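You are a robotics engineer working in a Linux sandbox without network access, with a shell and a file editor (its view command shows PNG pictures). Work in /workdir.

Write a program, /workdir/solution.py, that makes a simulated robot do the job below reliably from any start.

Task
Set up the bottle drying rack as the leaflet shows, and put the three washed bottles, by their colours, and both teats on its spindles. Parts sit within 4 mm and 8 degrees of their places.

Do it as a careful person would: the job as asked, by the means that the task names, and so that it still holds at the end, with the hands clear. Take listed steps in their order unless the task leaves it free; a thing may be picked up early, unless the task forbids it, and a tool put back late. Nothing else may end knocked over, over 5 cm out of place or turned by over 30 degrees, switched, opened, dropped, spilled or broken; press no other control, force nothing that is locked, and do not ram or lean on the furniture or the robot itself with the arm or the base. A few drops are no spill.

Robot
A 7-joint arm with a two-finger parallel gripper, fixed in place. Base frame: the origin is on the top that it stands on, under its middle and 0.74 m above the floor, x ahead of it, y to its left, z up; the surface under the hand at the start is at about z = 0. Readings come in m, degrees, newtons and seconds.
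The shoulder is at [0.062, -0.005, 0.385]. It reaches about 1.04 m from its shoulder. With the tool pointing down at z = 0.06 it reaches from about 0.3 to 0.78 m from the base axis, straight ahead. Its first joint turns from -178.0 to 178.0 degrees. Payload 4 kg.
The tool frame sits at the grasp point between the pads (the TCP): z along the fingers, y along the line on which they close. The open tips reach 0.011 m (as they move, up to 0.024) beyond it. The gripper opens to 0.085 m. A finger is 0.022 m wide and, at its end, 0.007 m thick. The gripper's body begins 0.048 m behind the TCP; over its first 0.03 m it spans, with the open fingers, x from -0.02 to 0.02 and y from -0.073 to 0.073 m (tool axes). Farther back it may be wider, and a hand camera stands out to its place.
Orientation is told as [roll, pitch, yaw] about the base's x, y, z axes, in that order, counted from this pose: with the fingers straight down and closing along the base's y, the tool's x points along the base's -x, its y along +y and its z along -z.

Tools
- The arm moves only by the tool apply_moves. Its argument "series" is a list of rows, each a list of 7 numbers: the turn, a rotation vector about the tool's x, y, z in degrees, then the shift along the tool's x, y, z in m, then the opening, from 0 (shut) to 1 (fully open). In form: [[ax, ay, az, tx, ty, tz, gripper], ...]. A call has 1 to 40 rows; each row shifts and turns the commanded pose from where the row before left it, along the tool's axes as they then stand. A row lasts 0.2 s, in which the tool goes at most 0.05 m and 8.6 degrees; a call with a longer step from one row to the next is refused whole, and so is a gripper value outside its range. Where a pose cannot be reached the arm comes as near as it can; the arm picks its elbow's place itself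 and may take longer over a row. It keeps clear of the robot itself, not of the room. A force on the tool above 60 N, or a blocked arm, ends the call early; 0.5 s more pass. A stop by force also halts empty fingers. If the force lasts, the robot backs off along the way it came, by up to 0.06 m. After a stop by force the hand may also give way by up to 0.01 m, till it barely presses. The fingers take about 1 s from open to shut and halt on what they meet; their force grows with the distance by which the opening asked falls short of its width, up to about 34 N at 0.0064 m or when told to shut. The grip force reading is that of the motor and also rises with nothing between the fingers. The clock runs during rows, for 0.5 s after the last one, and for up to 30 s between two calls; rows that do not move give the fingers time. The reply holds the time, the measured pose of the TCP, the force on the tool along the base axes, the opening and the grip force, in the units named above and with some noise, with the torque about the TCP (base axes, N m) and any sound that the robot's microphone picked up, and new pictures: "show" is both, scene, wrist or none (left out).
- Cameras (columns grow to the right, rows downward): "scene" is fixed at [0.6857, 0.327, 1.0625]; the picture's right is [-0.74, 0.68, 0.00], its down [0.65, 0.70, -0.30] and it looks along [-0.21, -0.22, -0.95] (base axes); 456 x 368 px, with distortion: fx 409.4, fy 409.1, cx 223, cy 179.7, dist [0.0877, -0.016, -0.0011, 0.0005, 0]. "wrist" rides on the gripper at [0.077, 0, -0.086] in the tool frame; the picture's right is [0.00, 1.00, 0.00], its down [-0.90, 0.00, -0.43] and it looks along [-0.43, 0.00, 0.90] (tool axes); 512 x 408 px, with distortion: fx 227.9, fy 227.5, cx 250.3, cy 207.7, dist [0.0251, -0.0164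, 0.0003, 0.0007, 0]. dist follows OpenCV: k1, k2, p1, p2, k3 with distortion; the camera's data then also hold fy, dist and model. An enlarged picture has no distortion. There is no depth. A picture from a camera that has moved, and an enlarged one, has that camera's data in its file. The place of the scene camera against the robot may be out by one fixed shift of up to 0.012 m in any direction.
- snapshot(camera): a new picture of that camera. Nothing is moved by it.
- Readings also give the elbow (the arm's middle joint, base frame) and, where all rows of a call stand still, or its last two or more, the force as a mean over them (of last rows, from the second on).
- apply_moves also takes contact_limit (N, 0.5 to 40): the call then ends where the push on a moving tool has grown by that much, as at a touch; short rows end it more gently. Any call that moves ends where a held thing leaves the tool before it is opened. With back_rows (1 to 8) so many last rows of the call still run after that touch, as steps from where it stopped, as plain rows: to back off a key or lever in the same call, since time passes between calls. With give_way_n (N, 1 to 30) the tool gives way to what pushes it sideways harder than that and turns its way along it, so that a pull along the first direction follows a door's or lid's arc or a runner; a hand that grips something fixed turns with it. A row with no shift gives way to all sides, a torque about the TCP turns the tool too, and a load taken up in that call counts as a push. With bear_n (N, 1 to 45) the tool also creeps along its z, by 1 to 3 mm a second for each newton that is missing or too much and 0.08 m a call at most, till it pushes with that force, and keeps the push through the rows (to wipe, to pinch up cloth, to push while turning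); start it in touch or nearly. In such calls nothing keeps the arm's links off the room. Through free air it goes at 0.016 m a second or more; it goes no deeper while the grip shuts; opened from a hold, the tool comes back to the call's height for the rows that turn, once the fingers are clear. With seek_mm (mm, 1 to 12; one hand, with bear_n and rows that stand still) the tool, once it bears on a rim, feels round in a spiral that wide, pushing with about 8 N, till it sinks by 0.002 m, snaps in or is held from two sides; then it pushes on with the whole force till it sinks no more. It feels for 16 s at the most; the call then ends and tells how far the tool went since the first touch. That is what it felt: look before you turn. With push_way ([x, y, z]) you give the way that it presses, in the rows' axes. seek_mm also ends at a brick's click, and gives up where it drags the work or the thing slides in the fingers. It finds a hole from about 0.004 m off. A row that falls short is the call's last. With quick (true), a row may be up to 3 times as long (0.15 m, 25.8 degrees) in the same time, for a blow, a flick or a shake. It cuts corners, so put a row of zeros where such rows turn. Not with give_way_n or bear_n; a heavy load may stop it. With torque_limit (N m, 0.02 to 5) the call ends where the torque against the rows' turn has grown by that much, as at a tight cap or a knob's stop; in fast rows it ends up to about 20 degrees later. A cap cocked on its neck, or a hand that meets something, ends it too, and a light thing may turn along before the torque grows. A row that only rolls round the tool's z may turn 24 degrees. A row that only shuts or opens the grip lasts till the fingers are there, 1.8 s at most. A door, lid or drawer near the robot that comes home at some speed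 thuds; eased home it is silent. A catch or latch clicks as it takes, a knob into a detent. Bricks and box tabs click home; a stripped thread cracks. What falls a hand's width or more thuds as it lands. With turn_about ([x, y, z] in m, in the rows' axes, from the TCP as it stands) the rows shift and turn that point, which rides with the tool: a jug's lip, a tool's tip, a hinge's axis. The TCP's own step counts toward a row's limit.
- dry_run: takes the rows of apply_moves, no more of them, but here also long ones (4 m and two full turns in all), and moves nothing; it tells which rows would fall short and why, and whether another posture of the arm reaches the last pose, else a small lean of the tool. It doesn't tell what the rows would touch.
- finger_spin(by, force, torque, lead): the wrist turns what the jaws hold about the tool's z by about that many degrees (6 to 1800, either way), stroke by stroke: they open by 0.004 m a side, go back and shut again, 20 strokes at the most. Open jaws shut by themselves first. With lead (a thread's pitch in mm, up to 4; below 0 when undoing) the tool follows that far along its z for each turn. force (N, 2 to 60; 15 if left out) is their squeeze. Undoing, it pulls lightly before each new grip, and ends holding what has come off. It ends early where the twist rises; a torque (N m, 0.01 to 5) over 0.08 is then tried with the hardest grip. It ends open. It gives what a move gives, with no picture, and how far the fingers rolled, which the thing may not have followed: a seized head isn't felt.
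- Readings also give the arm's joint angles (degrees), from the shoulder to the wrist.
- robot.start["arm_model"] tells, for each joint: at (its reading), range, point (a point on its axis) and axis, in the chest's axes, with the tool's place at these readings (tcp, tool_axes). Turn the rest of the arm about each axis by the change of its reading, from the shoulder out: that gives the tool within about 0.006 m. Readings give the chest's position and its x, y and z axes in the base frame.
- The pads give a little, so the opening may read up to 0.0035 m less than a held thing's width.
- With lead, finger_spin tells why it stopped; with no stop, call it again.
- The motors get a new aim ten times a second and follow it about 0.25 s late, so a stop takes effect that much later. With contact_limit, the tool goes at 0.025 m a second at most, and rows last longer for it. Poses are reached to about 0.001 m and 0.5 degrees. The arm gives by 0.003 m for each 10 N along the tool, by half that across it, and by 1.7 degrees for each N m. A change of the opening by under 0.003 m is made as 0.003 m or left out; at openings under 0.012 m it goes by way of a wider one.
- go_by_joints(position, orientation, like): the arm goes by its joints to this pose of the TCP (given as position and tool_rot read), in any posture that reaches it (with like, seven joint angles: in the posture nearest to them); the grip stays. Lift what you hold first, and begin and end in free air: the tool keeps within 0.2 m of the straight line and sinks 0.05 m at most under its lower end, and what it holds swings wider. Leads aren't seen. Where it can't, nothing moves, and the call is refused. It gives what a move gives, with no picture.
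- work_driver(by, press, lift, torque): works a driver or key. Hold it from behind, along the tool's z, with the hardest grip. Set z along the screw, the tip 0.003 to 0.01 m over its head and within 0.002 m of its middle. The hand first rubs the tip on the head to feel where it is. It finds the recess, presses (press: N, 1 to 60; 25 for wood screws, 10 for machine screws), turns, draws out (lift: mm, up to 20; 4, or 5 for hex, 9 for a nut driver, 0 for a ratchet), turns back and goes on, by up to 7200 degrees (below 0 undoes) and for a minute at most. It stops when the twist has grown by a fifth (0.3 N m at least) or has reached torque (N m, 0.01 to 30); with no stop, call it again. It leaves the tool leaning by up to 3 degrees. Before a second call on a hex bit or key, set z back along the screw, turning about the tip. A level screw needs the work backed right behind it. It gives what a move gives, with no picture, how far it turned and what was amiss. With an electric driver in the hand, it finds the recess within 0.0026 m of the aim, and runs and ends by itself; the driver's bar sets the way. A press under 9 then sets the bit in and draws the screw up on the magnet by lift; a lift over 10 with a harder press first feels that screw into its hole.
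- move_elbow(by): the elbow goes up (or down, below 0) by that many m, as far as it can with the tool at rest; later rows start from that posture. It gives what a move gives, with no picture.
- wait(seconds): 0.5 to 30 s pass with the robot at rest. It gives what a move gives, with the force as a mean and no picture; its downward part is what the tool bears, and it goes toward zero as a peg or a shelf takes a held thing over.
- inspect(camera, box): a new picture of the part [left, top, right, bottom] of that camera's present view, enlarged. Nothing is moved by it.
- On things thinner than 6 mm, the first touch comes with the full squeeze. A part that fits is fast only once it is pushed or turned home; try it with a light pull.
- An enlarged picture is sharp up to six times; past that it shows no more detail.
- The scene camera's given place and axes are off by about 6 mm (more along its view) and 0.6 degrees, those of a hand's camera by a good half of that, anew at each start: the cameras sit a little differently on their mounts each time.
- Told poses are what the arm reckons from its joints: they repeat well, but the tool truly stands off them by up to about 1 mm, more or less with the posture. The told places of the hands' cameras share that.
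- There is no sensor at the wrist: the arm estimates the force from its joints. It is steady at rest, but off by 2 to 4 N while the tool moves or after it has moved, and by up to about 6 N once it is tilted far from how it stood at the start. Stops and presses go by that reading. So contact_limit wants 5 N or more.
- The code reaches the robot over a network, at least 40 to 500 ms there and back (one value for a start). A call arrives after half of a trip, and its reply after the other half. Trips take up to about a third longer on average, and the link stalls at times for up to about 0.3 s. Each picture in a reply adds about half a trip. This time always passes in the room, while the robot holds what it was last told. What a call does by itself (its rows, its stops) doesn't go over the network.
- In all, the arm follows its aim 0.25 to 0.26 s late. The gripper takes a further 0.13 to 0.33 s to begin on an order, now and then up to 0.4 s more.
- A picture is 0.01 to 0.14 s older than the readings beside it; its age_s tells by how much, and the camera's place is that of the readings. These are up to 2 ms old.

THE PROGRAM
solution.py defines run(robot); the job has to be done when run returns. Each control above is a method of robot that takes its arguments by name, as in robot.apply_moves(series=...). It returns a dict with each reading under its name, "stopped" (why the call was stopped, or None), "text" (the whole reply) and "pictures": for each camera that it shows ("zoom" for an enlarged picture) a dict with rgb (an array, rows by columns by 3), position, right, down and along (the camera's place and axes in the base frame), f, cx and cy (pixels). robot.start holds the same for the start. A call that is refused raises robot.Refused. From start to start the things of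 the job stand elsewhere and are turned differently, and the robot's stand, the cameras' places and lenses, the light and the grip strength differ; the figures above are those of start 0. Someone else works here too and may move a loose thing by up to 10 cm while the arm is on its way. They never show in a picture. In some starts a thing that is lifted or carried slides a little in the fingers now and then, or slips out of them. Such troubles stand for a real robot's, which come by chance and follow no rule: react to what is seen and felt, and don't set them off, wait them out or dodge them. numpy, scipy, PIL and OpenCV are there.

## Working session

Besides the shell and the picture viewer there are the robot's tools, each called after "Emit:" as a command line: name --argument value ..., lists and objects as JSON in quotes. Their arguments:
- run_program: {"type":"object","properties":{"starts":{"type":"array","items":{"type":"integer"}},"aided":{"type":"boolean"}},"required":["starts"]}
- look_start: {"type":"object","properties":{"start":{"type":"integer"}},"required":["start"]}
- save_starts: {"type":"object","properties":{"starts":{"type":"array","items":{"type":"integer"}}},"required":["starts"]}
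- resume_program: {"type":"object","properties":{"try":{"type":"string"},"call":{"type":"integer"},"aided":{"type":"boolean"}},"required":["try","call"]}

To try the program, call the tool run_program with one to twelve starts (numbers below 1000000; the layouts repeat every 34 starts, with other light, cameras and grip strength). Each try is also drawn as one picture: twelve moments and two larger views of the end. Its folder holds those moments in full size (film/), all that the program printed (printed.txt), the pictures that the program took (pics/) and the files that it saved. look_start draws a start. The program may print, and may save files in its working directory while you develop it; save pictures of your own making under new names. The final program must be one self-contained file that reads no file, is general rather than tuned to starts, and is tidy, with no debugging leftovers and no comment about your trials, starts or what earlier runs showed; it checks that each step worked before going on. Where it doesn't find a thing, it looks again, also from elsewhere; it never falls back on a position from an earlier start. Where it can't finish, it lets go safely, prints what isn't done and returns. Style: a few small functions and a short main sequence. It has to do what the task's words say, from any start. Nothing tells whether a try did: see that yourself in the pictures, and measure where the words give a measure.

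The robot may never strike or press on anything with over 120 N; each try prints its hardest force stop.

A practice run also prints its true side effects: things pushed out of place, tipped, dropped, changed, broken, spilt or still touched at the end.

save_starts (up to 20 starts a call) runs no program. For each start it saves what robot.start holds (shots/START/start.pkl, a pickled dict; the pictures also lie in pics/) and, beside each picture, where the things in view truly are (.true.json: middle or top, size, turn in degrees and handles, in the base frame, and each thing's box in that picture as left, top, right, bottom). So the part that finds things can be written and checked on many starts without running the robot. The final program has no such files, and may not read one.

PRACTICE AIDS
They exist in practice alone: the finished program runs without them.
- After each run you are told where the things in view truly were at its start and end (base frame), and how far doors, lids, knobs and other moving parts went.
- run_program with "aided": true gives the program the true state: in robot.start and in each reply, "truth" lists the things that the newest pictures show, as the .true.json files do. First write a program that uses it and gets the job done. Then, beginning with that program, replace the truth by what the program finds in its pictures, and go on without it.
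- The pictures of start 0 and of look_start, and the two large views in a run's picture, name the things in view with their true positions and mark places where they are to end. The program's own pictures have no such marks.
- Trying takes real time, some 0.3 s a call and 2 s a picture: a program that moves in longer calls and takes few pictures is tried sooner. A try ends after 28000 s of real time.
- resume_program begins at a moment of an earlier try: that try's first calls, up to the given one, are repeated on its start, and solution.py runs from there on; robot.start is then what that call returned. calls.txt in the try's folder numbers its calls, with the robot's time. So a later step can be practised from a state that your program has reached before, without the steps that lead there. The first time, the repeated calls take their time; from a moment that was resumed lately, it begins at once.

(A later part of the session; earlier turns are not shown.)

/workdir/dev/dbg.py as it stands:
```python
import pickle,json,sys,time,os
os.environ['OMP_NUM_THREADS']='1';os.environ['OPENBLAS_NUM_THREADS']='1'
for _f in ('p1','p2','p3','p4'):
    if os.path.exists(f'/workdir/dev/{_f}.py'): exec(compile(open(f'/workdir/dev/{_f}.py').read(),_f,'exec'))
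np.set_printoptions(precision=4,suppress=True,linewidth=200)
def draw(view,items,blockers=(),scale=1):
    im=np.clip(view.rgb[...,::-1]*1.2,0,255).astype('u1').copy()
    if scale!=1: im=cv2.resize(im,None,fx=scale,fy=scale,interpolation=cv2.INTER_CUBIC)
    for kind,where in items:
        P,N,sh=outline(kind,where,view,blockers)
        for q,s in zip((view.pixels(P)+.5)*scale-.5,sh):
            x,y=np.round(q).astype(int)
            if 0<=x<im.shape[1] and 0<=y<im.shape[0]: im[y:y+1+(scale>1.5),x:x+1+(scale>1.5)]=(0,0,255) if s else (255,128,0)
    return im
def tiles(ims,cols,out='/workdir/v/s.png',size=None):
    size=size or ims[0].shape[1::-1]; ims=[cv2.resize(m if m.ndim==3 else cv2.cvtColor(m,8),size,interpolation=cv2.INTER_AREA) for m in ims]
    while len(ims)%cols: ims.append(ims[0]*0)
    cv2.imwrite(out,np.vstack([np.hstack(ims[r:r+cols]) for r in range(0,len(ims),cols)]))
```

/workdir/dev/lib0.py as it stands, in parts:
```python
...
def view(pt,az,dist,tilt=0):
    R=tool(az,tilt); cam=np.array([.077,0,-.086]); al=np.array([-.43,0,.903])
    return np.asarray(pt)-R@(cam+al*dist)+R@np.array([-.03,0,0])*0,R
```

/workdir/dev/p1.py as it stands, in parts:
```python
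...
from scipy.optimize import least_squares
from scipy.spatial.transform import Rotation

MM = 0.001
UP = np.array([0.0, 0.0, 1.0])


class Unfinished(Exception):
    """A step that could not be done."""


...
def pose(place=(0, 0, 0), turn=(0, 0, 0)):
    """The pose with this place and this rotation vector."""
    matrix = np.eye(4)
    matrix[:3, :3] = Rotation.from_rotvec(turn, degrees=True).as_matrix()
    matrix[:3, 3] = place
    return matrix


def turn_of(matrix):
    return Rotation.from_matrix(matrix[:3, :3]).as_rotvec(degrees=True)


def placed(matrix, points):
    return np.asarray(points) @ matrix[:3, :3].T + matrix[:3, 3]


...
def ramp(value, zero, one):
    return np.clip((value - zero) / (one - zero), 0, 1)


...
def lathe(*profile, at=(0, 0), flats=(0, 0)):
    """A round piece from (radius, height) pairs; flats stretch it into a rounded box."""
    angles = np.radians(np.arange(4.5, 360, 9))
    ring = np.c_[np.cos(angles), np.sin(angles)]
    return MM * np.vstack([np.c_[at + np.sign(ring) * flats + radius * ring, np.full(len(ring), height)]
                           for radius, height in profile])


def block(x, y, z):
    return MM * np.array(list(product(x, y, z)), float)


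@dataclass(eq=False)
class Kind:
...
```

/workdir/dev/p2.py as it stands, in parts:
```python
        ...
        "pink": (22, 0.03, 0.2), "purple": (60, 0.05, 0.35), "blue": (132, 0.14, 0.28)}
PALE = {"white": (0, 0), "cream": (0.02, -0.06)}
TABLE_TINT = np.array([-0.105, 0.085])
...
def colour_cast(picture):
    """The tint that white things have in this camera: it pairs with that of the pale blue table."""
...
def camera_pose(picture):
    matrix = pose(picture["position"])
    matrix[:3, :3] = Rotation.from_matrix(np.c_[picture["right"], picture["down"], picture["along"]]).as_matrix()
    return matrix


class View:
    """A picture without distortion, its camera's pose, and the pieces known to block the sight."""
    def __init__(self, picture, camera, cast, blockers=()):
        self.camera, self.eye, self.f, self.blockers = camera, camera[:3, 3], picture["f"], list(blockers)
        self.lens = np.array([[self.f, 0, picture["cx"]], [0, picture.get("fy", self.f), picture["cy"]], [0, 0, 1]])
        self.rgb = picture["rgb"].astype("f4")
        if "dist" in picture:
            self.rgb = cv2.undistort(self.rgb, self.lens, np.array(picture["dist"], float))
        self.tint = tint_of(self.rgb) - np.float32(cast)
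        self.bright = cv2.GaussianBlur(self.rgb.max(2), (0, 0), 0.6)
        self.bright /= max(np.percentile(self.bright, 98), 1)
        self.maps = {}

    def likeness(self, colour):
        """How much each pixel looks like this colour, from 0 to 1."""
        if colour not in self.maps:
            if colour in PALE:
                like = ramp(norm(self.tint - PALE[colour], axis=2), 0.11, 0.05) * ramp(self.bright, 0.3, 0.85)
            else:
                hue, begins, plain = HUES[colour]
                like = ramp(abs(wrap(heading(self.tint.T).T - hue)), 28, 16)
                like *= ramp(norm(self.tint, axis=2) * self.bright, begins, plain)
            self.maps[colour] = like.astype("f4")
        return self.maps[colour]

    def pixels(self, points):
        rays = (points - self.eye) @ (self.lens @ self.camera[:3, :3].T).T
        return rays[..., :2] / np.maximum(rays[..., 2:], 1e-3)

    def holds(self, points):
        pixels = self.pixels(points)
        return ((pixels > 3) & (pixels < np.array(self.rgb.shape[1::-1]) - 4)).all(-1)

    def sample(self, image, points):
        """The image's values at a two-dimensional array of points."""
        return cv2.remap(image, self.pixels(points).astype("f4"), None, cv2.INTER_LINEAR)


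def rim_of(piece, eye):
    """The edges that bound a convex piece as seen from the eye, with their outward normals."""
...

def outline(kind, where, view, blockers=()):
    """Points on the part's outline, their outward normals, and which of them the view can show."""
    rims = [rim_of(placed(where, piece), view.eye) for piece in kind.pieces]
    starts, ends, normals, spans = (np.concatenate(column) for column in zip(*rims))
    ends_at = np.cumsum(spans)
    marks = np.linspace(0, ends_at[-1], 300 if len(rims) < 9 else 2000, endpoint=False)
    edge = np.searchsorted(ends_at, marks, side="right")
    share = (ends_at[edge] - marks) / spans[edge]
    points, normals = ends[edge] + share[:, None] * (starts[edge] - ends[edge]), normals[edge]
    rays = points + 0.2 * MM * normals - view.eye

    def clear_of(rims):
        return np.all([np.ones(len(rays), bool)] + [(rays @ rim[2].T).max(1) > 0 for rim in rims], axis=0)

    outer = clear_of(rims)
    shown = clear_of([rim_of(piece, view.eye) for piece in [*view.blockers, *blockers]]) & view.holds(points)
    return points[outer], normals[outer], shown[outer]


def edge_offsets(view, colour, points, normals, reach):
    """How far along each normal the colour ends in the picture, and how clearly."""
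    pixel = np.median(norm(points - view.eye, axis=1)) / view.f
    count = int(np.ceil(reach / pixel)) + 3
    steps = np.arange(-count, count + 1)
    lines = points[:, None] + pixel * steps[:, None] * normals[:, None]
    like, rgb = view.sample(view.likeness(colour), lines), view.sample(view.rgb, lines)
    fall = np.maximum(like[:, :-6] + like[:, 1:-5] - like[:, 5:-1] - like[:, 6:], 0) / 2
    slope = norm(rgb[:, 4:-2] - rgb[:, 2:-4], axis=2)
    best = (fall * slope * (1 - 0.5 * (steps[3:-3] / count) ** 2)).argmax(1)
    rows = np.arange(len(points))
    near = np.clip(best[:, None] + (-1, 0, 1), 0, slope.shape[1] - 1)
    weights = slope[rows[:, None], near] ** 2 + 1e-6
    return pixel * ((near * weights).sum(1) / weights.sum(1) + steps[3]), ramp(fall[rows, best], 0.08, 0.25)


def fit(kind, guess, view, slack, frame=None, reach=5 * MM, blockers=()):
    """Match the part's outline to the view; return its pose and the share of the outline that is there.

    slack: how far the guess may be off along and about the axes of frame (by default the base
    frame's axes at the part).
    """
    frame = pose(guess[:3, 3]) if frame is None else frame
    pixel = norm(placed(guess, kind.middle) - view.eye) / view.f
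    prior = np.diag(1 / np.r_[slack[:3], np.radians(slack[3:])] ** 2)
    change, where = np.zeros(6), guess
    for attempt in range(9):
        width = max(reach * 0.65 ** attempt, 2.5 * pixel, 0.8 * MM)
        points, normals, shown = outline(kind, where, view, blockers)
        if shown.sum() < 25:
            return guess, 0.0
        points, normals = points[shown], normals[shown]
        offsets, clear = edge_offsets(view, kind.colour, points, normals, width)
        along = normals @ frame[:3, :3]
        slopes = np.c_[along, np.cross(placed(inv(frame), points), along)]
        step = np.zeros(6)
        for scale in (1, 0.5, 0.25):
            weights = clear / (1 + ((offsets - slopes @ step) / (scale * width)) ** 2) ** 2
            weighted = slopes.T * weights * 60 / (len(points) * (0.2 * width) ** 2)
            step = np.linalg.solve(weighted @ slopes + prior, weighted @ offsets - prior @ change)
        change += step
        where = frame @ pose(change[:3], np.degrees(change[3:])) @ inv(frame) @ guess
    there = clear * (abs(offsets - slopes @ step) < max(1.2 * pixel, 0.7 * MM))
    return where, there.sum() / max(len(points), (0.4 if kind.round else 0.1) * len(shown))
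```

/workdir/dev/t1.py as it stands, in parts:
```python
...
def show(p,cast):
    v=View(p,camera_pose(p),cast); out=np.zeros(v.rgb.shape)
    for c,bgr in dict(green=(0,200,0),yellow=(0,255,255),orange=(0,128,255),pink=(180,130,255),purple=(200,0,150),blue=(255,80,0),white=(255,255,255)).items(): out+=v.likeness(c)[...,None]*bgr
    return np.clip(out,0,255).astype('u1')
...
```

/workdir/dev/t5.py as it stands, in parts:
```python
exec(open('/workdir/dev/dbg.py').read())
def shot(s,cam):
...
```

View /workdir/v/s.png

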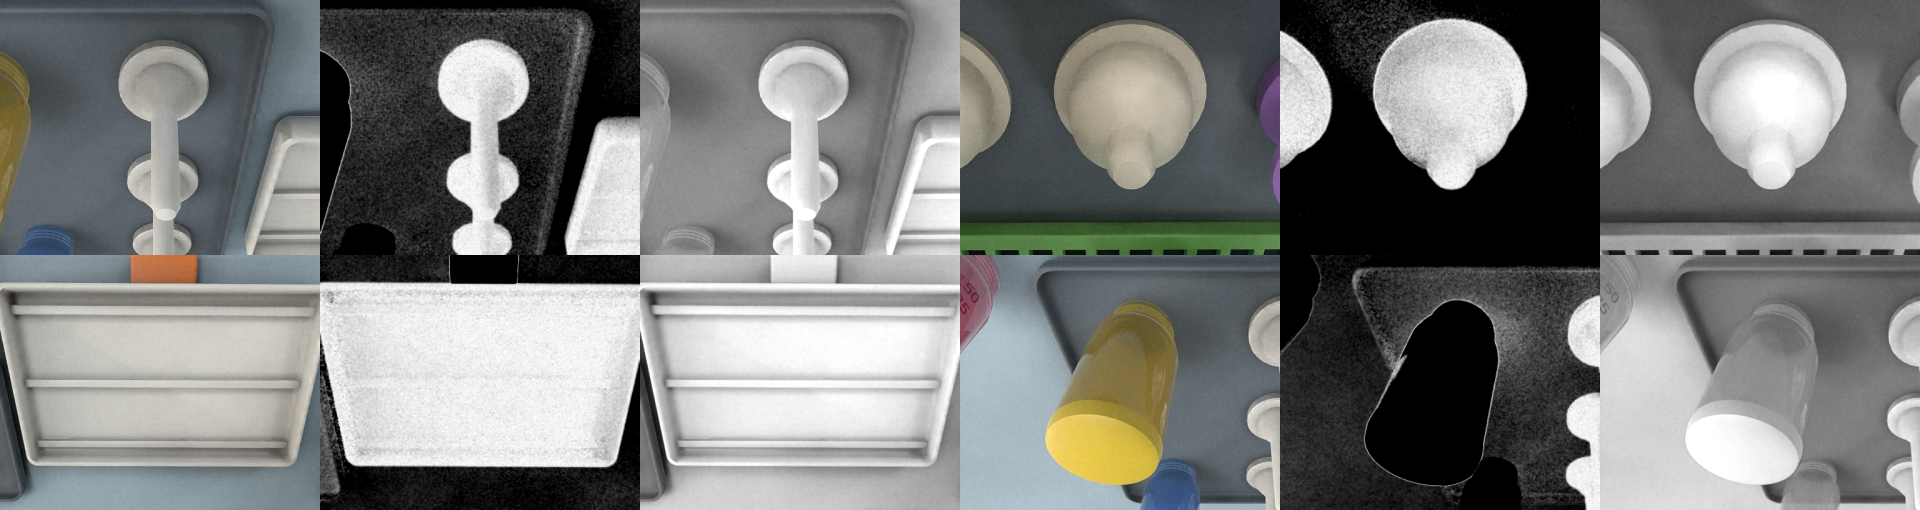

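```bash
cd /workdir && python3 - <<'E'
import re
p=open('dev/p1.py').read()
a=p.index('@dataclass(eq=False)')
p=p[:a]+'''def skin(piece, spacing):
    """Points all over a convex piece, about this far apart."""
    planes = ConvexHull(piece).equations
    axes = [np.linspace(low, high, int((high - low) / spacing) + 2) for low, high in zip(piece.min(0), piece.max(0))]
    points = np.array(list(product(*axes)))
    heights = points @ planes[:, :3].T + planes[:, 3]
    near = (heights.max(1) > -spacing) & (heights.max(1) < 1e-6)
    return np.vstack([piece[::3], (points - heights.max(1)[:, None] * planes[heights.argmax(1), :3])[near]])


@dataclass(eq=False)
class Kind:
    name: str
    colour: str
    pieces: list
    grip_at: tuple = (0, 0, 0)    # where the TCP goes
    width: float = 0              # between the fingers there
    squeeze: float = None         # by how much the fingers press in; None is the full grip
    entry: float = 0              # how far the part goes down over or into its seat
    dim_below: float = -1         # edges under this height lie in shadow
    round: bool = True

    def __post_init__(self):
        self.points = np.vstack(self.pieces)
        self.middle = (self.points.min(0) + self.points.max(0)) / 2
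        self.half = np.ptp(self.points, axis=0) / 2
        self.size = self.half[:2].mean()
        self.body = self.pieces if self.round else self.pieces[:1]
        self.cloud = np.vstack([skin(piece, 7 * MM + self.size / 15) for piece in self.pieces])


REAR_PEGS = [(-74, 27), (0, 27), (74, 27)]
FRONT_PEGS = [(-62, -33), (62, -33)]

BASE = Kind("drip base", "white", round=False, pieces=[
    lathe((4, 0), (7, 1), (8, 4), (8, 23.5), (7.5, 24.6), (6.5, 25), flats=(102, 57))])
TAB = block((-20, 20), (-85, -65), (0, 12))
GRATE = Kind("grate", "green", round=False, dim_below=7 * MM,
             grip_at=(0, -33 * MM, 36 * MM), width=14 * MM, entry=12 * MM, pieces=[
    *[block((-105, 105), y, (0, 8)) for y in ((-60, -52), (-41, -25), (19, 35), (52, 60))],
    *[block((x - 2, x + 2), (-60, 60), (0, 8)) for x in np.linspace(-103, 103, 17)],
    *[lathe((5, 8), (5, 19), (4, 20), at=peg) for peg in REAR_PEGS + FRONT_PEGS],
    lathe((2, 8), (2, 34), (0.5, 36), at=(0, -33), flats=(14, 5))])
GRATE.body = [block((-105, 105), (-60, 60), (0, 8))]
TALL = Kind("tall spindle", "white", grip_at=(0, 0, 84 * MM), width=12 * MM, entry=12 * MM, pieces=[
    lathe((23, 0), (24, 1), (24, 7), (23, 8)), lathe((16, 8), (16, 16), (6.5, 28)),
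    lathe((6.5, 28), (5.5, 91), (4, 94))])
SHORT = Kind("short spindle", "purple", grip_at=(0, 0, 43 * MM), width=38 * MM, entry=12 * MM, pieces=[
    lathe((16, 0), (17, 1), (17, 8), (9, 12)), lathe((9, 12), (7.9, 32)),
    lathe((7.9, 32), (19, 35), (19, 39)), lathe((11.5, 39), (11.5, 46), (9.6, 48))])
TEAT = Kind("teat", "cream", grip_at=(0, 0, 27 * MM), width=37 * MM, squeeze=3 * MM, entry=8 * MM, pieces=[
    lathe((23, 0), (23, 3)), lathe((18.6, 3), (18.5, 13), (16.6, 18), (11.5, 23), (6, 28)),
    lathe((6, 28), (6.2, 37), (4, 41))])
PINK, BLUE, YELLOW = (
    Kind(f"{colour} bottle", colour, grip_at=(0, 0, 90 * MM), width=52 * MM, entry=86 * MM, pieces=[
        lathe((20, 0), (20, 16)), lathe((20, 16), (26, 30), (26, 106), (24, 108))])
    for colour in ("pink", "blue", "yellow"))
LEAFLET = Kind("leaflet", "white", round=False, pieces=[
    MM * np.array([(x, y, z) for x in (-210, 210) for y, z in ((-96, 0), (44, 265), (96, 0))])])
'''
p=p.replace('from scipy.spatial.transform','from scipy.spatial import ConvexHull\nfrom scipy.spatial.transform')
open('dev/p1.py','w').write(p)
q=open('dev/p2.py').read()
q=q.replace('''ramp(norm(self.tint - PALE[colour], axis=2), 0.11, 0.05) * ramp(self.bright, 0.3, 0.85)''','''ramp(norm(self.tint - PALE[colour], axis=2), 0.085, 0.035) * ramp(self.bright, 0.25, 0.5)''')
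q=q.replace('"cream": (0.02, -0.06)','"cream": (0.03, -0.065)')
q=q.replace('''def outline(kind, where, view, blockers=()):
    """Points on the part's outline, their outward normals, and which of them the view can show."""
    rims = [rim_of(placed(where, piece), view.eye) for piece in kind.pieces]''','''def outline(pieces, where, view, marks):
    """Up to so many points on the outline of these pieces, their outward normals, and which the view shows."""
    rims = [rim_of(placed(where, piece), view.eye) for piece in pieces]''')
q=q.replace('''300 if len(rims) < 9 else 2000, endpoint''','marks, endpoint')
q=q.replace('''clear_of([rim_of(piece, view.eye) for piece in [*view.blockers, *blockers]])''','clear_of(view.blocked)')
q=q.replace('''self.camera, self.eye, self.f, self.blockers = camera, camera[:3, 3], picture["f"], list(blockers)''','''self.camera, self.eye, self.f = camera, camera[:3, 3], picture["f"]
        self.blocked = [rim_of(piece, self.eye) for piece in blockers]''')
q=q.replace('(fall * slope *','(fall ** 2 * slope *')
q=q.replace('reach=5 * MM, blockers=()):','reach=5 * MM):')
q=q.replace('''        points, normals, shown = outline(kind, where, view, blockers)
''','''        points, normals, shown = outline(kind.pieces, where, view, 100 * max(len(kind.pieces), 3))
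        shown &= placed(inv(where), points)[:, 2] > kind.dim_below
''')
q=q.rstrip()+'''


def patches(kind, view, height):
    """The places at this height where the view shows a patch of the part's colour and size, best first."""
    span = np.arange(-1.1, 1.1, kind.size / 5)
    plane = np.dstack(np.meshgrid(span, span, height))
    like = view.sample(view.likeness(kind.colour), plane)
    peaks = cv2.GaussianBlur(like, (0, 0), 2.5) - cv2.GaussianBlur(like, (0, 0), 5)
    tops = (peaks == cv2.dilate(peaks, np.ones((7, 7)))) & (peaks > 0.04)
    return plane[tops][np.argsort(-peaks[tops])]


def best_shift(kind, guesses, view, step, count):
    """The guess, shifted by up to count steps, with the most colour inside its outline and the least outside."""
    shifts = step * np.array(list(product(range(-count, count + 1), range(-count, count + 1), [0])))
    like, results = view.likeness(kind.colour), []
    for guess in guesses:
        points, normals, _ = outline(kind.body, guess, view, 100)
        inside, outside = (points + shifts[:, None] + side * min(step, kind.size / 6) * normals for side in (-1, 1))
        contrast = (view.sample(like, inside) - view.sample(like, outside)) * view.holds(outside) * view.holds(inside)
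        results.append((contrast.mean(1).max(), pose(shifts[contrast.mean(1).argmax()]) @ guess))
    return max(results, key=lambda result: result[0])


def spun(where, angles):
    """The pose turned about the vertical by each of these angles."""
    return [pose(where[:3, 3], (0, 0, angle)) @ pose(-where[:3, 3]) @ where for angle in angles]


def search(kind, view):
    """The parts of this kind that the view shows, as (pose, support), best first."""
    found = []
    for spot in patches(kind, view, kind.points[:, 2].mean())[:12]:
        guess, step = pose(spot * (1, 1, 0) + (0, 0, 0.002)), kind.size / 5
        score, guess = best_shift(kind, spun(guess, [0] if kind.round else range(0, 360, 10)), view, step, 5)
        if score < 0.15:
            continue
        for fine in (2, 4, 8)[:1 if kind.round else 3]:
            score, guess = best_shift(kind, spun(guess, [0] if kind.round else np.arange(-20, 21, 10) / fine), view, step / fine, 2)
        found.append((*fit(kind, guess, view, (0.01, 0.01, 0.002, 0.1, 0.1, 2), reach=3*MM+kind.size/60), score))
    return sorted(found, key=lambda result: -result[1])
'''
open('dev/p2.py','w').write(q)
d=open('dev/dbg.py').read()
d=d.replace('outline(kind,where,view,blockers)','outline(kind.pieces,where,view,100*max(3,len(kind.pieces)))')
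open('dev/dbg.py','w').write(d)
E
cat > dev/t6.py <<'E'
exec(open('/workdir/dev/dbg.py').read())
def shot(s,cam):
    st=pickle.load(open(f'shots/{s}/start.pkl','rb')); T=sum((json.load(open(f'shots/{s}/pics/000_{c}.true.json'))['things'] for c in('scene','wrist')),[])
    return st['pictures'][cam],T
KEY={BASE:'drip base',GRATE:'rack grate',TALL:'tall',SHORT:'short',TEAT:'teat',PINK:'pink',BLUE:'blue',YELLOW:'yellow',LEAFLET:'leaflet'}
print({k.name:len(k.cloud) for k in KEY})
cam=sys.argv[1]; R={k:([],[]) for k in KEY}; tm={k:0 for k in KEY}; ims=[]
for s in range(34):
    pic,T=shot(s,cam); cast=colour_cast(pic); v=View(pic,camera_pose(pic),cast); items=[]
    for k in KEY:
        t0=time.time(); F=search(k,v); tm[k]+=time.time()-t0
        P=np.array([t['centre'][:2] for t in T if KEY[k] in t['name']]).reshape(-1,2)
        for W,sup,sc in F:
            d=norm(P-W[:2,3],axis=1).min() if len(P) else 9
            R[k][int(d>(.04 if k is not LEAFLET else .07))].append((round(sup,2),round(sc,2),s))
        if k in(LEAFLET,BASE,GRATE) and F: items.append((k,F[0][0]))
    ims.append(draw(v,items))
for k in KEY:
    a,b=R[k]; print(k.name,'%.2fs'%(tm[k]/34),len(a),'true low',[tuple(map(float,x)) for x in sorted(a)[:5]],'\n    false high',[tuple(map(float,x)) for x in sorted(b)[::-1][:5]])
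tiles(ims[:20],5,size=(380,307))
E
python3 dev/t6.py scene
```

```text
{'drip base': 644, 'grate': 1437, 'tall spindle': 233, 'short spindle': 245, 'teat': 243, 'pink bottle': 381, 'blue bottle': 381, 'yellow bottle': 381, 'leaflet': 1550}
drip base 1.33s 34 true low [(0.4699999988079071, 0.3199999928474426, 1.0), (0.8199999928474426, 0.550000011920929, 24.0), (0.8199999928474426, 0.7300000190734863, 27.0), (0.8600000143051147, 0.5699999928474426, 17.0), (0.8799999952316284, 0.6399999856948853, 10.0)] 
    false high [(0.800000011920929, 0.27000001072883606, 19.0), (0.7599999904632568, 0.30000001192092896, 21.0), (0.7300000190734863, 0.27000001072883606, 19.0), (0.7099999785423279, 0.3499999940395355, 2.0), (0.7099999785423279, 0.25999999046325684, 27.0)]
grate 0.27s 34 true low [(0.23000000417232513, 0.38999998569488525, 13.0), (0.25, 0.38999998569488525, 10.0), (0.25999999046325684, 0.23000000417232513, 4.0), (0.25999999046325684, 0.4300000071525574, 12.0), (0.27000001072883606, 0.3400000035762787, 6.0)] 
    false high []
tall spindle 0.19s 103 true low [(0.41999998688697815, 0.3100000023841858, 2.0), (0.6100000143051147, 0.28999999165534973, 12.0), (0.8199999928474426, 0.5600000023841858, 11.0), (0.8299999833106995, 0.4699999988079071, 22.0), (0.8399999737739563, 0.6299999952316284, 16.0)] 
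    false high [(0.7300000190734863, 0.5, 22.0), (0.6899999976158142, 0.18000000715255737, 13.0), (0.6399999856948853, 0.23000000417232513, 18.0), (0.6299999952316284, 0.3199999928474426, 5.0), (0.6200000047683716, 0.3499999940395355, 30.0)]
short spindle 0.07s 70 true low [(0.6800000071525574, 0.47999998927116394, 11.0), (0.7900000214576721, 0.4399999976158142, 32.0), (0.7900000214576721, 0.4699999988079071, 1.0), (0.8299999833106995, 0.4000000059604645, 33.0), (0.8299999833106995, 0.5400000214576721, 19.0)] 
    false high []
teat 0.19s 68 true low [(0.9700000286102295, 0.800000011920929, 27.0), (1.0, 0.6299999952316284, 16.0), (1.0, 0.6399999856948853, 16.0), (1.0, 0.6499999761581421, 5.0), (1.0, 0.6700000166893005, 5.0)] 
    false high [(1.0, 0.28999999165534973, 18.0), (1.0, 0.23000000417232513, 15.0), (0.9900000095367432, 0.23000000417232513, 9.0), (0.949999988079071, 0.25999999046325684, 17.0), (0.9300000071525574, 0.3799999952316284, 3.0)]
pink bottle 0.04s 45 true low [(0.550000011920929, 0.3799999952316284, 12.0), (0.6100000143051147, 0.5199999809265137, 4.0), (0.6100000143051147, 0.5699999928474426, 5.0), (0.6100000143051147, 0.6100000143051147, 7.0), (0.6299999952316284, 0.6399999856948853, 18.0)] 
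    false high [(0.20000000298023224, 0.11999999731779099, 24.0)]
blue bottle 0.03s 37 true low [(0.46000000834465027, 0.1599999964237213, 12.0), (0.5799999833106995, 0.5, 18.0), (0.6100000143051147, 0.20000000298023224, 11.0), (0.6100000143051147, 0.4399999976158142, 33.0), (0.6399999856948853, 0.36000001430511475, 1.0)] 
    false high [(0.36000001430511475, 0.1899999976158142, 11.0)]
yellow bottle 0.03s 37 true low [(0.5699999928474426, 0.550000011920929, 9.0), (0.5699999928474426, 0.6100000143051147, 33.0), (0.5799999833106995, 0.49000000953674316, 28.0), (0.5799999833106995, 0.5, 10.0), (0.5799999833106995, 0.5799999833106995, 5.0)] 
    false high []
leaflet 0.79s 28 true low [(0.3700000047683716, 0.33000001311302185, 29.0), (0.3799999952316284, 0.28999999165534973, 13.0), (0.38999998569488525, 0.2800000011920929, 23.0), (0.38999998569488525, 0.2800000011920929, 23.0), (0.4300000071525574, 0.3199999928474426, 25.0)] 
    false high [(0.949999988079071, 0.30000001192092896, 7.0), (0.949999988079071, 0.2199999988079071, 21.0), (0.9300000071525574, 0.25, 18.0), (0.9200000166893005, 0.23000000417232513, 6.0), (0.8999999761581421, 0.3100000023841858, 30.0)]
```

View /workdir/v/s.png

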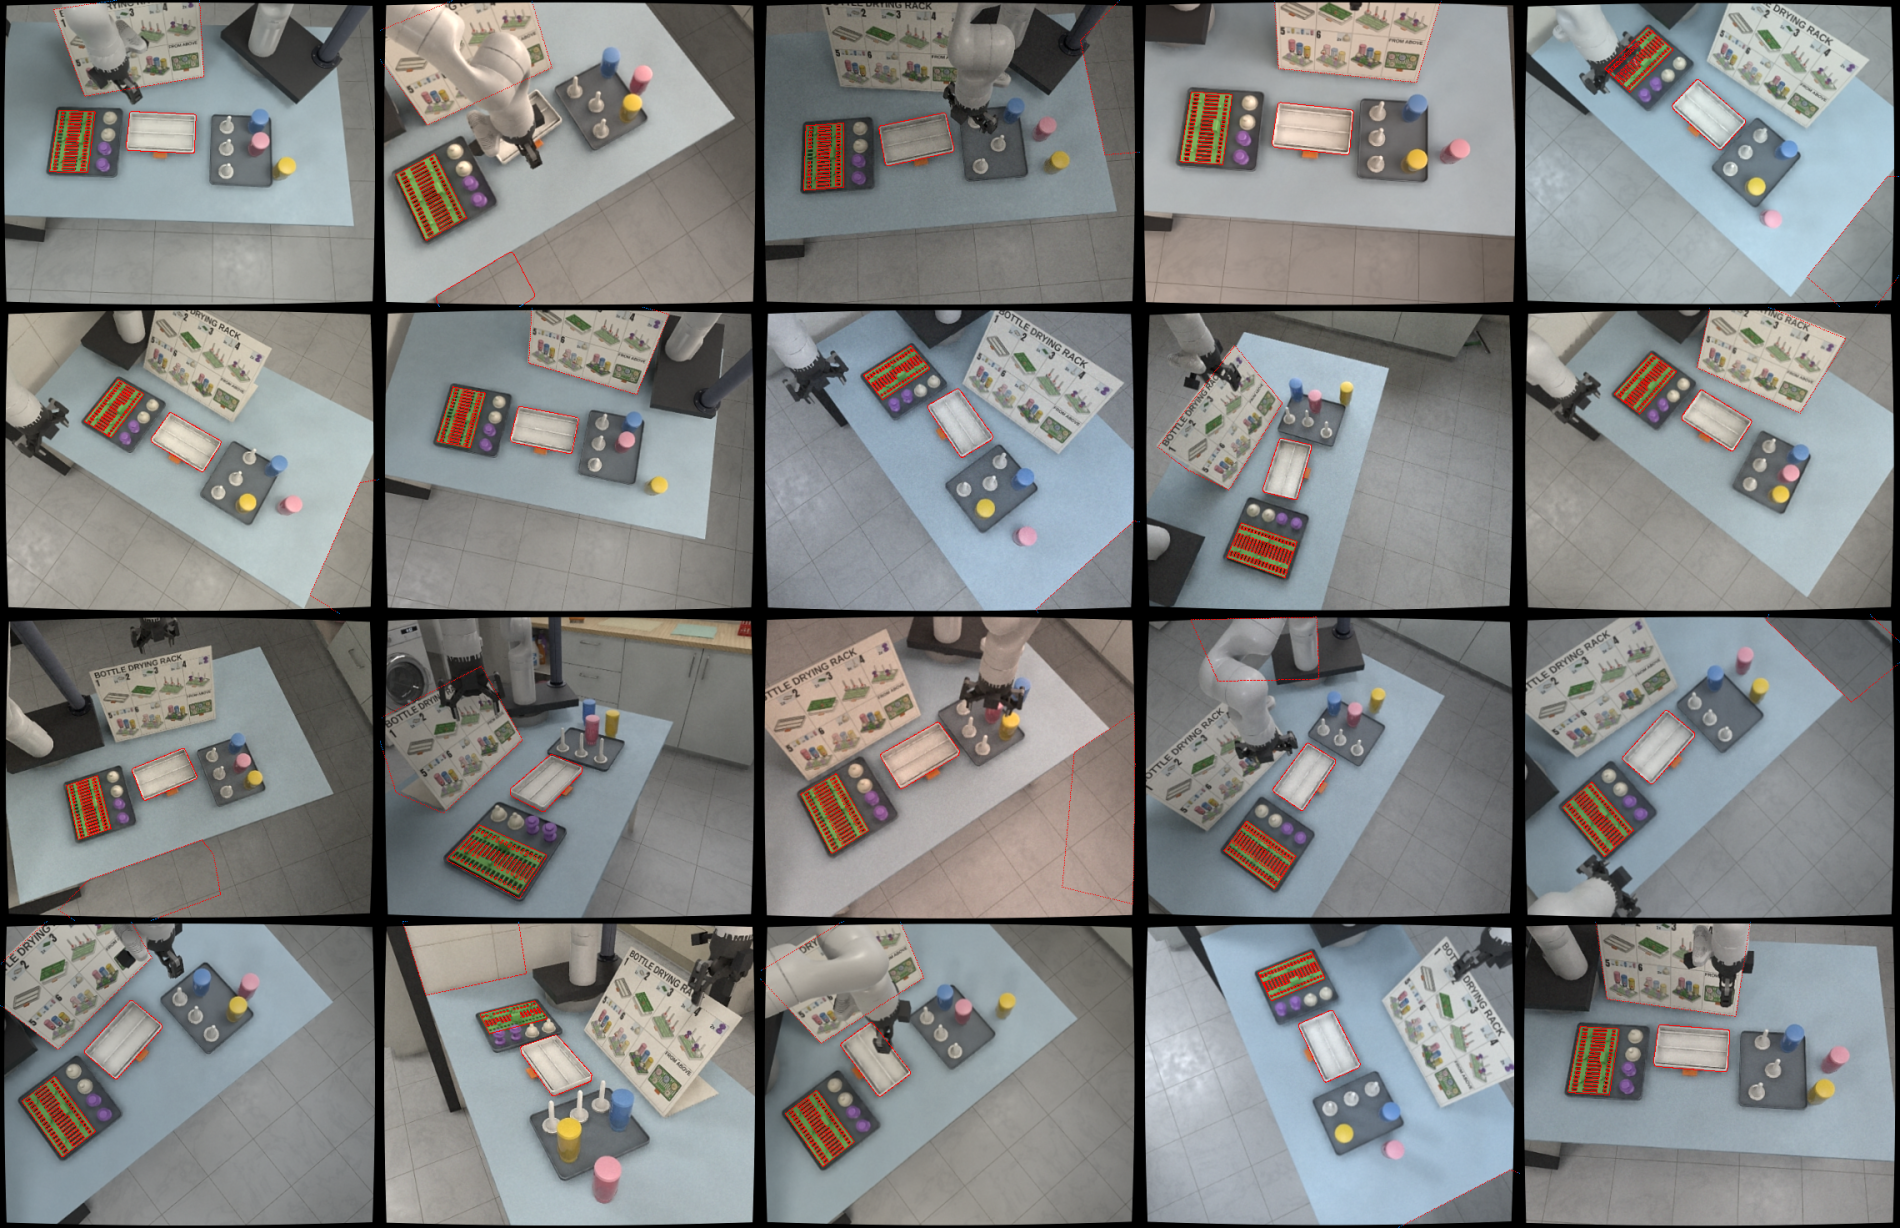

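```bash
cd /workdir && cat > dev/t7.py <<'E'
exec(open('/workdir/dev/dbg.py').read())
ims=[]
for s in (7,10,5,16):
    st=pickle.load(open(f'shots/{s}/start.pkl','rb')); T=sum((json.load(open(f'shots/{s}/pics/000_{c}.true.json'))['things'] for c in('scene','wrist')),[])
    t=[t for t in T if 'leaflet' in t['name']]
    if not t: continue
    t=t[0]; print(t)
    pic=st['pictures']['scene']; v=View(pic,camera_pose(pic),colour_cast(pic))
    W=pose((*t['centre'][:2],0),(0,0,t['yaw'])); W,sup=fit(LEAFLET,W,v,(.02,.02,.002,.1,.1,2),reach=.015); print(sup,W[:3,3])
    X,Z=np.meshgrid(np.arange(-220,220),np.arange(275,-10,-1)); P=np.dstack([X,-96+Z*140/265,Z])*MM
    ims.append(np.clip(v.sample(v.rgb,placed(W,P))[...,::-1]*1.2,0,255).astype('u1'))
    g=v.sample(v.likeness('green'),placed(W,P)); ims.append((g*255).astype('u1'))
    g=cv2.GaussianBlur(g,(0,0),12); m=(g==cv2.dilate(g,np.ones((41,41))))&(g>.05); print(np.c_[X[m],Z[m],g[m]*100].round().tolist())
tiles(ims,4)
E
python3 dev/t7.py
```

```text
{'name': 'bottle rack leaflet', 'centre': [0.009, 0.467, 0.133], 'size': [0.42, 0.193, 0.265], 'yaw': 86.0, 'tilt': 0, 'foot_top_z': [0.0, 0.265], 'box': [104, 34, 259, 154]}
0.6173296 [-0.0055  0.4661  0.0016]
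[[-57.0, 180.0, 29.0], [143.0, 163.0, 7.0], [49.0, 160.0, 15.0], [44.0, 51.0, 11.0], [152.0, 51.0, 14.0]]
{'name': 'bottle rack leaflet', 'centre': [0.422, 0.026, 0.133], 'size': [0.42, 0.193, 0.265], 'yaw': 1.0, 'tilt': 0, 'foot_top_z': [0.0, 0.265], 'box': [245, 25, 443, 238]}
0.48123184 [0.4122 0.0278 0.0034]
[[-58.0, 182.0, 30.0], [145.0, 165.0, 9.0], [50.0, 161.0, 14.0], [41.0, 52.0, 13.0], [150.0, 50.0, 17.0]]
```

View /workdir/v/s.png

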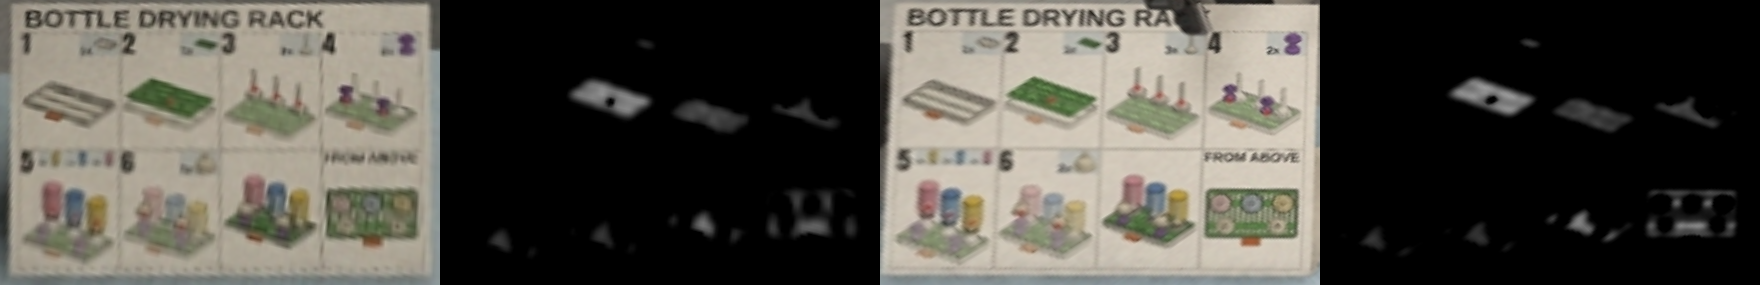

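```bash
cd /workdir && cat > dev/t8.py <<'E'
exec(open('/workdir/dev/dbg.py').read())
for s in (0,4,10,17,30):
    st=pickle.load(open(f'shots/{s}/start.pkl','rb')); w=st['pictures']['wrist']
    T=pose(st['position'],Rotation.from_euler('xyz',st['tool_rot'],degrees=True).as_rotvec(degrees=True))@pose(turn=(0,180,0))
    M=inv(T)@camera_pose(w); print(s,st['chest position'],M[:3,3],turn_of(M),w['rgb'].shape,round(w['f']),st['pictures']['scene']['rgb'].shape)
print(list(st.keys())); print(str(st['arm_model'])[:700])
L=pickle.load(open('runs/008_start4/log.pkl','rb'))
for e in L[:6]:
    T=pose(e['p']); T[:3,:3]=e['R']; M=inv(T)@camera_pose(e['pic']); p=e['pic']; print(e['tag'],M[:3,3],turn_of(M),p['rgb'].shape,p['f'],p['cx'],p['cy'],list(p.keys()))
E
python3 dev/t8.py
```

```text
0 [-0.0001, -0.0, 0.3847] [ 0.0759  0.0002 -0.0865] [-19.9904 -19.9771  88.397 ] (408, 512, 3) 228 (368, 456, 3)
4 [-0.0, -0.0002, 0.3848] [ 0.0768  0.0006 -0.0862] [-19.9604 -20.0689  88.3667] (408, 512, 3) 228 (368, 456, 3)
10 [0.0001, -0.0001, 0.3848] [ 0.0762 -0.0001 -0.0864] [-20.0659 -19.9361  88.3765] (408, 512, 3) 228 (368, 456, 3)
17 [-0.0003, 0.0002, 0.3849] [ 0.0768  0.0006 -0.0865] [-20.116  -19.9996  88.278 ] (408, 512, 3) 228 (368, 456, 3)
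30 [0.0001, -0.0001, 0.3848] [ 0.077  -0.0008 -0.0864] [-20.0424 -19.9796  88.4588] (408, 512, 3) 228 (368, 456, 3)
['stopped', 'text', 'time', 'position', 'tool_rot', 'contact_force', 'ft_torque', 'grip_width', 'gripper_force', 'joint angles', 'elbow', 'chest position', 'chest axes', 'pictures', 'arm_model']
{'at': [23.72, 39.49, -17.66, 82.44, 12.82, 60.02, 136.05], 'range': [[-175.0, 175.0], [-126.0, 126.0], [-175.0, 175.0], [2.0, 145.0], [-175.0, 175.0], [-117.0, 117.0], [-175.0, 175.0]], 'point': [[0.06, 0.0, -0.1283], [0.0622, -0.0049, 0.0], [0.1872, 0.0431, 0.1624], [0.3059, 0.1018, 0.326], [0.4319, 0.2323, 0.2232], [0.4978, 0.2962, 0.1703], [0.4977, 0.2965, 0.0028]], 'axis': [[0.0, 0.0, 1.0], [-0.4022, 0.9155, 0.0], [-0.5822, -0.2558, -0.7717], [-0.5976, 0.7782, 0.1929], [-0.623, -0.6022, 0.4992], [-0.6948, 0.7192, 0.0006], [0.0001, -0.0008, 1.0]], 'slides': [False, False, False, False, False, False, False], 'tcp': [0.4977, 0.2966, -0.1392], 'tool_axes': [[-1.0, -0.0009, 0.0001], [-0.0009
cast [ 0.0761 -0.0003 -0.086 ] [-19.9229 -20.033   88.4968] (408, 512, 3) 227.9 250.3 207.7 ['position', 'right', 'down', 'along', 'f', 'cx', 'cy', 'fy', 'dist', 'model', 'age_s', 'rgb']
base [ 0.0765  0.0007 -0.0864] [-19.9343 -20.032   88.4328] (410, 512, 3) 401.4 256.1 315.2 ['position', 'right', 'down', 'along', 'f', 'cx', 'cy', 'age_s', 'rgb']
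base [ 0.0762 -0.     -0.0863] [-19.8293 -19.9881  88.4362] (410, 512, 3) 466.0 254.8 331.9 ['position', 'right', 'down', 'along', 'f', 'cx', 'cy', 'age_s', 'rgb']
base [ 0.0769 -0.0005 -0.0863] [-19.9807 -19.9155  88.4214] (410, 512, 3) 433.6 257.7 324.9 ['position', 'right', 'down', 'along', 'f', 'cx', 'cy', 'age_s', 'rgb']
grate [ 0.0769 -0.0008 -0.0864] [-20.0589 -19.8899  88.4139] (410, 512, 3) 497.3 256.8 323.2 ['position', 'right', 'down', 'along', 'f', 'cx', 'cy', 'age_s', 'rgb']
grate [ 0.0764 -0.0008 -0.0863] [-19.9413 -19.8865  88.434 ] (410, 512, 3) 443.4 255.9 311.3 ['position', 'right', 'down', 'along', 'f', 'cx', 'cy', 'age_s', 'rgb']
```

```bash
cd /workdir && python3 - <<'E'
p=open('dev/p1.py').read()
p=p.replace('''class Unfinished(Exception):
    """A step that could not be done."""
''','''class Setback(Exception):
    """Something went amiss that calls for another look and another attempt."""
''')
p=p.replace('''def turn_of(matrix):''','''def raised(matrix, height):
    return pose(height * UP) @ matrix


def spun(matrix, angle):
    """The pose turned about the vertical through its origin."""
    return pose(matrix[:3, 3], angle * UP) @ pose(-matrix[:3, 3]) @ matrix


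def apart(first, second):
    return norm(first[:3, 3] - second[:3, 3])


def turn_of(matrix):''')
p=p.replace('''    round: bool = True
''','''    round: bool = True
    marks: tuple = None           # a second colour that tells front from back: (colour, points, least likeness)
''')
p=p.replace('''BASE = Kind("drip base", "white", round=False, pieces=[
    lathe((4, 0), (7, 1), (8, 4), (8, 23.5), (7.5, 24.6), (6.5, 25), flats=(102, 57))])
TAB = block((-20, 20), (-85, -65), (0, 12))
''','''TAB = block((-12, 0, 12), (-80, -76), [10])
DRAWINGS = np.vstack([block((x - 15, x, x + 15), [0.53 * z - 96], [z])
                      for x, z in ((-57, 180), (49, 160), (143, 163), (-160, 38), (-58, 42), (44, 51), (152, 51))])

BASE = Kind("drip base", "white", round=False, marks=("orange", TAB, 0.2), pieces=[
    lathe((4, 0), (7, 1), (8, 4), (8, 23.5), (7.5, 24.6), (6.5, 25), flats=(102, 57))])
''')
p=p.replace('''LEAFLET = Kind("leaflet", "white", round=False, pieces=[''','''LEAFLET = Kind("leaflet", "white", round=False, marks=("green", DRAWINGS, 0.04), pieces=[''')
p+='''
GRATE_IN_BASE = pose((0, 0, 13 * MM))
# The leaflet's steps: each part and its seat, in the axes of the seated grate (the tab is toward -y).
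STEPS = [(kind, pose(MM * np.array([*peg, height]))) for kind, peg, height in [
    (GRATE, (0, 0), 0),
    *[(TALL, peg, 8) for peg in REAR_PEGS],
    *[(SHORT, peg, 8) for peg in FRONT_PEGS],
    *[(bottle, peg, 16) for bottle, peg in zip((PINK, BLUE, YELLOW), REAR_PEGS)],
    *[(TEAT, peg, 47) for peg in FRONT_PEGS]]]
'''
open('dev/p1.py','w').write(p)
q=open('dev/p2.py').read()
q=q[:q.index('def spun(')]+'''def marked(kind, where, view):
    """Whether the part's marks are where this pose would have them."""
    if kind.marks is None:
        return True
    colour, points, least = kind.marks
    points = placed(where, points)
    return view.sample(view.likeness(colour), points[None]).sum() > least * max(view.holds(points).sum(), 4)


def search(kind, view, floor=FLOOR):
    """Rough poses of the parts of this kind that stand in the view, the plainest first."""
    found = []
    for spot in patches(kind, view, floor + kind.points[:, 2].mean())[:12]:
        for angles in [[0]] if kind.round else [range(0, 180, 12), range(180, 360, 12)]:
            step = kind.size / 5
            score, guess = best_shift(kind, [pose((*spot[:2], floor), angle * UP) for angle in angles], view, step, 5)
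            for finer in (2, 4, 8) if score > 0.15 else ():
                turns = [0] if kind.round else np.arange(-20, 21, 10) / finer
                score, guess = best_shift(kind, [spun(guess, turn) for turn in turns], view, step / finer, 2)
            if score > kind.plain and marked(kind, guess, view):
                found.append((score, guess))
    return distinct([guess for _, guess in sorted(found, key=lambda result: -result[0])], kind)


def distinct(poses, kind):
    """The poses without those that overlap an earlier one."""
    kept = []
    for where in poses:
        if all(norm(where[:2, 3] - other[:2, 3]) > 1.3 * kind.size for other in kept):
            kept.append(where)
    return kept
'''
q=q.replace('''side * min(step, kind.size / 6) * normals for side in (-1, 1))''','''side * depth * normals for side in (-1, 1))''')
q=q.replace('''    like, results = view.likeness(kind.colour), []
''','''    like, depth, results = view.likeness(kind.colour), max(step, 3 * MM), []
''')
q=q.replace('score > kind.plain','score > (0.36 if kind.round else 0.17)')
open('dev/p2.py','w').write(q)
p=open('dev/p1.py').read().replace('UP = np.array([0.0, 0.0, 1.0])\n','UP = np.array([0.0, 0.0, 1.0])\nFLOOR = 2 * MM    # midway between the table and a tray\'s floor\n'); open('dev/p1.py','w').write(p)
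E
cat > dev/t6.py <<'E'
exec(open('/workdir/dev/dbg.py').read())
def shot(s,cam):
    st=pickle.load(open(f'shots/{s}/start.pkl','rb')); T=sum((json.load(open(f'shots/{s}/pics/000_{c}.true.json'))['things'] for c in('scene','wrist')),[])
    return st['pictures'][cam],list({(t['name'],*t['centre']):t for t in T}.values())
KEY={BASE:'drip base',GRATE:'rack grate',TALL:'tall',SHORT:'short',TEAT:'teat',PINK:'pink',BLUE:'blue',YELLOW:'yellow',LEAFLET:'leaflet'}
cam=sys.argv[1]; tm={k:0 for k in KEY}; ims=[]; miss={k:[] for k in KEY}; false={k:[] for k in KEY}; err={k:[] for k in KEY}
for s in range(34):
    pic,T=shot(s,cam); cast=colour_cast(pic); v=View(pic,camera_pose(pic),cast); items=[]
    for k in KEY:
        t0=time.time(); F=search(k,v); tm[k]+=time.time()-t0
        P=np.array([t['centre'][:2] for t in T if KEY[k] in t['name']]).reshape(-1,2); hit=0
        for W in F:
            d=norm(P-W[:2,3],axis=1).min() if len(P) else 9
            if d<.04: hit+=1; err[k].append(d)
            elif len(P) or k is not LEAFLET: false[k].append(s)
            else: hit+=1
        if hit<(3 if k is TALL else 2 if k in(SHORT,TEAT) else 1): miss[k].append(s)
        items+=[(k,W) for W in F if k in (LEAFLET,BASE)]
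    ims.append(draw(v,items))
for k in KEY: print(k.name,'%.2fs'%(tm[k]/34),'miss',miss[k],'false',false[k],'err %.3f'%max(err[k]))
tiles([ims[i] for i in (miss[LEAFLET]+false[LEAFLET]+list(range(20,34)))[:15]],5,size=(380,307))
E
python3 dev/t6.py scene
```

```text
drip base 1.28s miss [] false [] err 0.024
grate 0.18s miss [] false [] err 0.029
tall spindle 0.08s miss [26, 30] false [0, 0, 0, 1, 1, 1, 1, 2, 2, 3, 3, 3, 4, 4, 5, 6, 6, 7, 8, 8, 9, 10, 10, 12, 12, 14, 15, 16, 17, 18, 19, 19, 19, 20, 20, 20, 21, 22, 22, 25, 25, 26, 26, 26, 27, 27, 28, 29, 29, 29, 30, 30, 30, 31, 31, 32, 32] err 0.027
short spindle 0.04s miss [] false [] err 0.025
teat 0.08s miss [] false [3, 3, 3, 3, 7, 8, 12, 18, 19, 21, 22, 24, 24, 26, 26, 27, 27, 32] err 0.025
pink bottle 0.03s miss [] false [] err 0.037
blue bottle 0.02s miss [8, 11, 12] false [] err 0.025
yellow bottle 0.03s miss [8, 13] false [] err 0.036
leaflet 0.74s miss [1, 2, 4, 7, 10, 13, 14, 16, 24, 30, 31] false [2, 27, 33] err 0.029
```

```bash
cd /workdir && cat > dev/t9.py <<'E'
exec(open('/workdir/dev/dbg.py').read())
ims=[]
for s in (2,4,7,10,14,16,24,30,27,33):
    st=pickle.load(open(f'shots/{s}/start.pkl','rb')); pic=st['pictures']['scene']; v=View(pic,camera_pose(pic),colour_cast(pic))
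    im=draw(v,[(TALL,W) for W in search(TALL,v)]+[(TEAT,W) for W in search(TEAT,v)]+[(LEAFLET,W) for W in search(LEAFLET,v)])
    m=cv2.cvtColor((v.likeness('white')*255).astype('u1'),8)
    for p in patches(LEAFLET,v,.09)[:12]: cv2.circle(m,tuple(int(x) for x in v.pixels(p)),5,(0,0,255),-1)
    ims+=[im,m]
tiles(ims,6,size=(320,258))
E
python3 dev/t9.py
```

```text
(no output)
```

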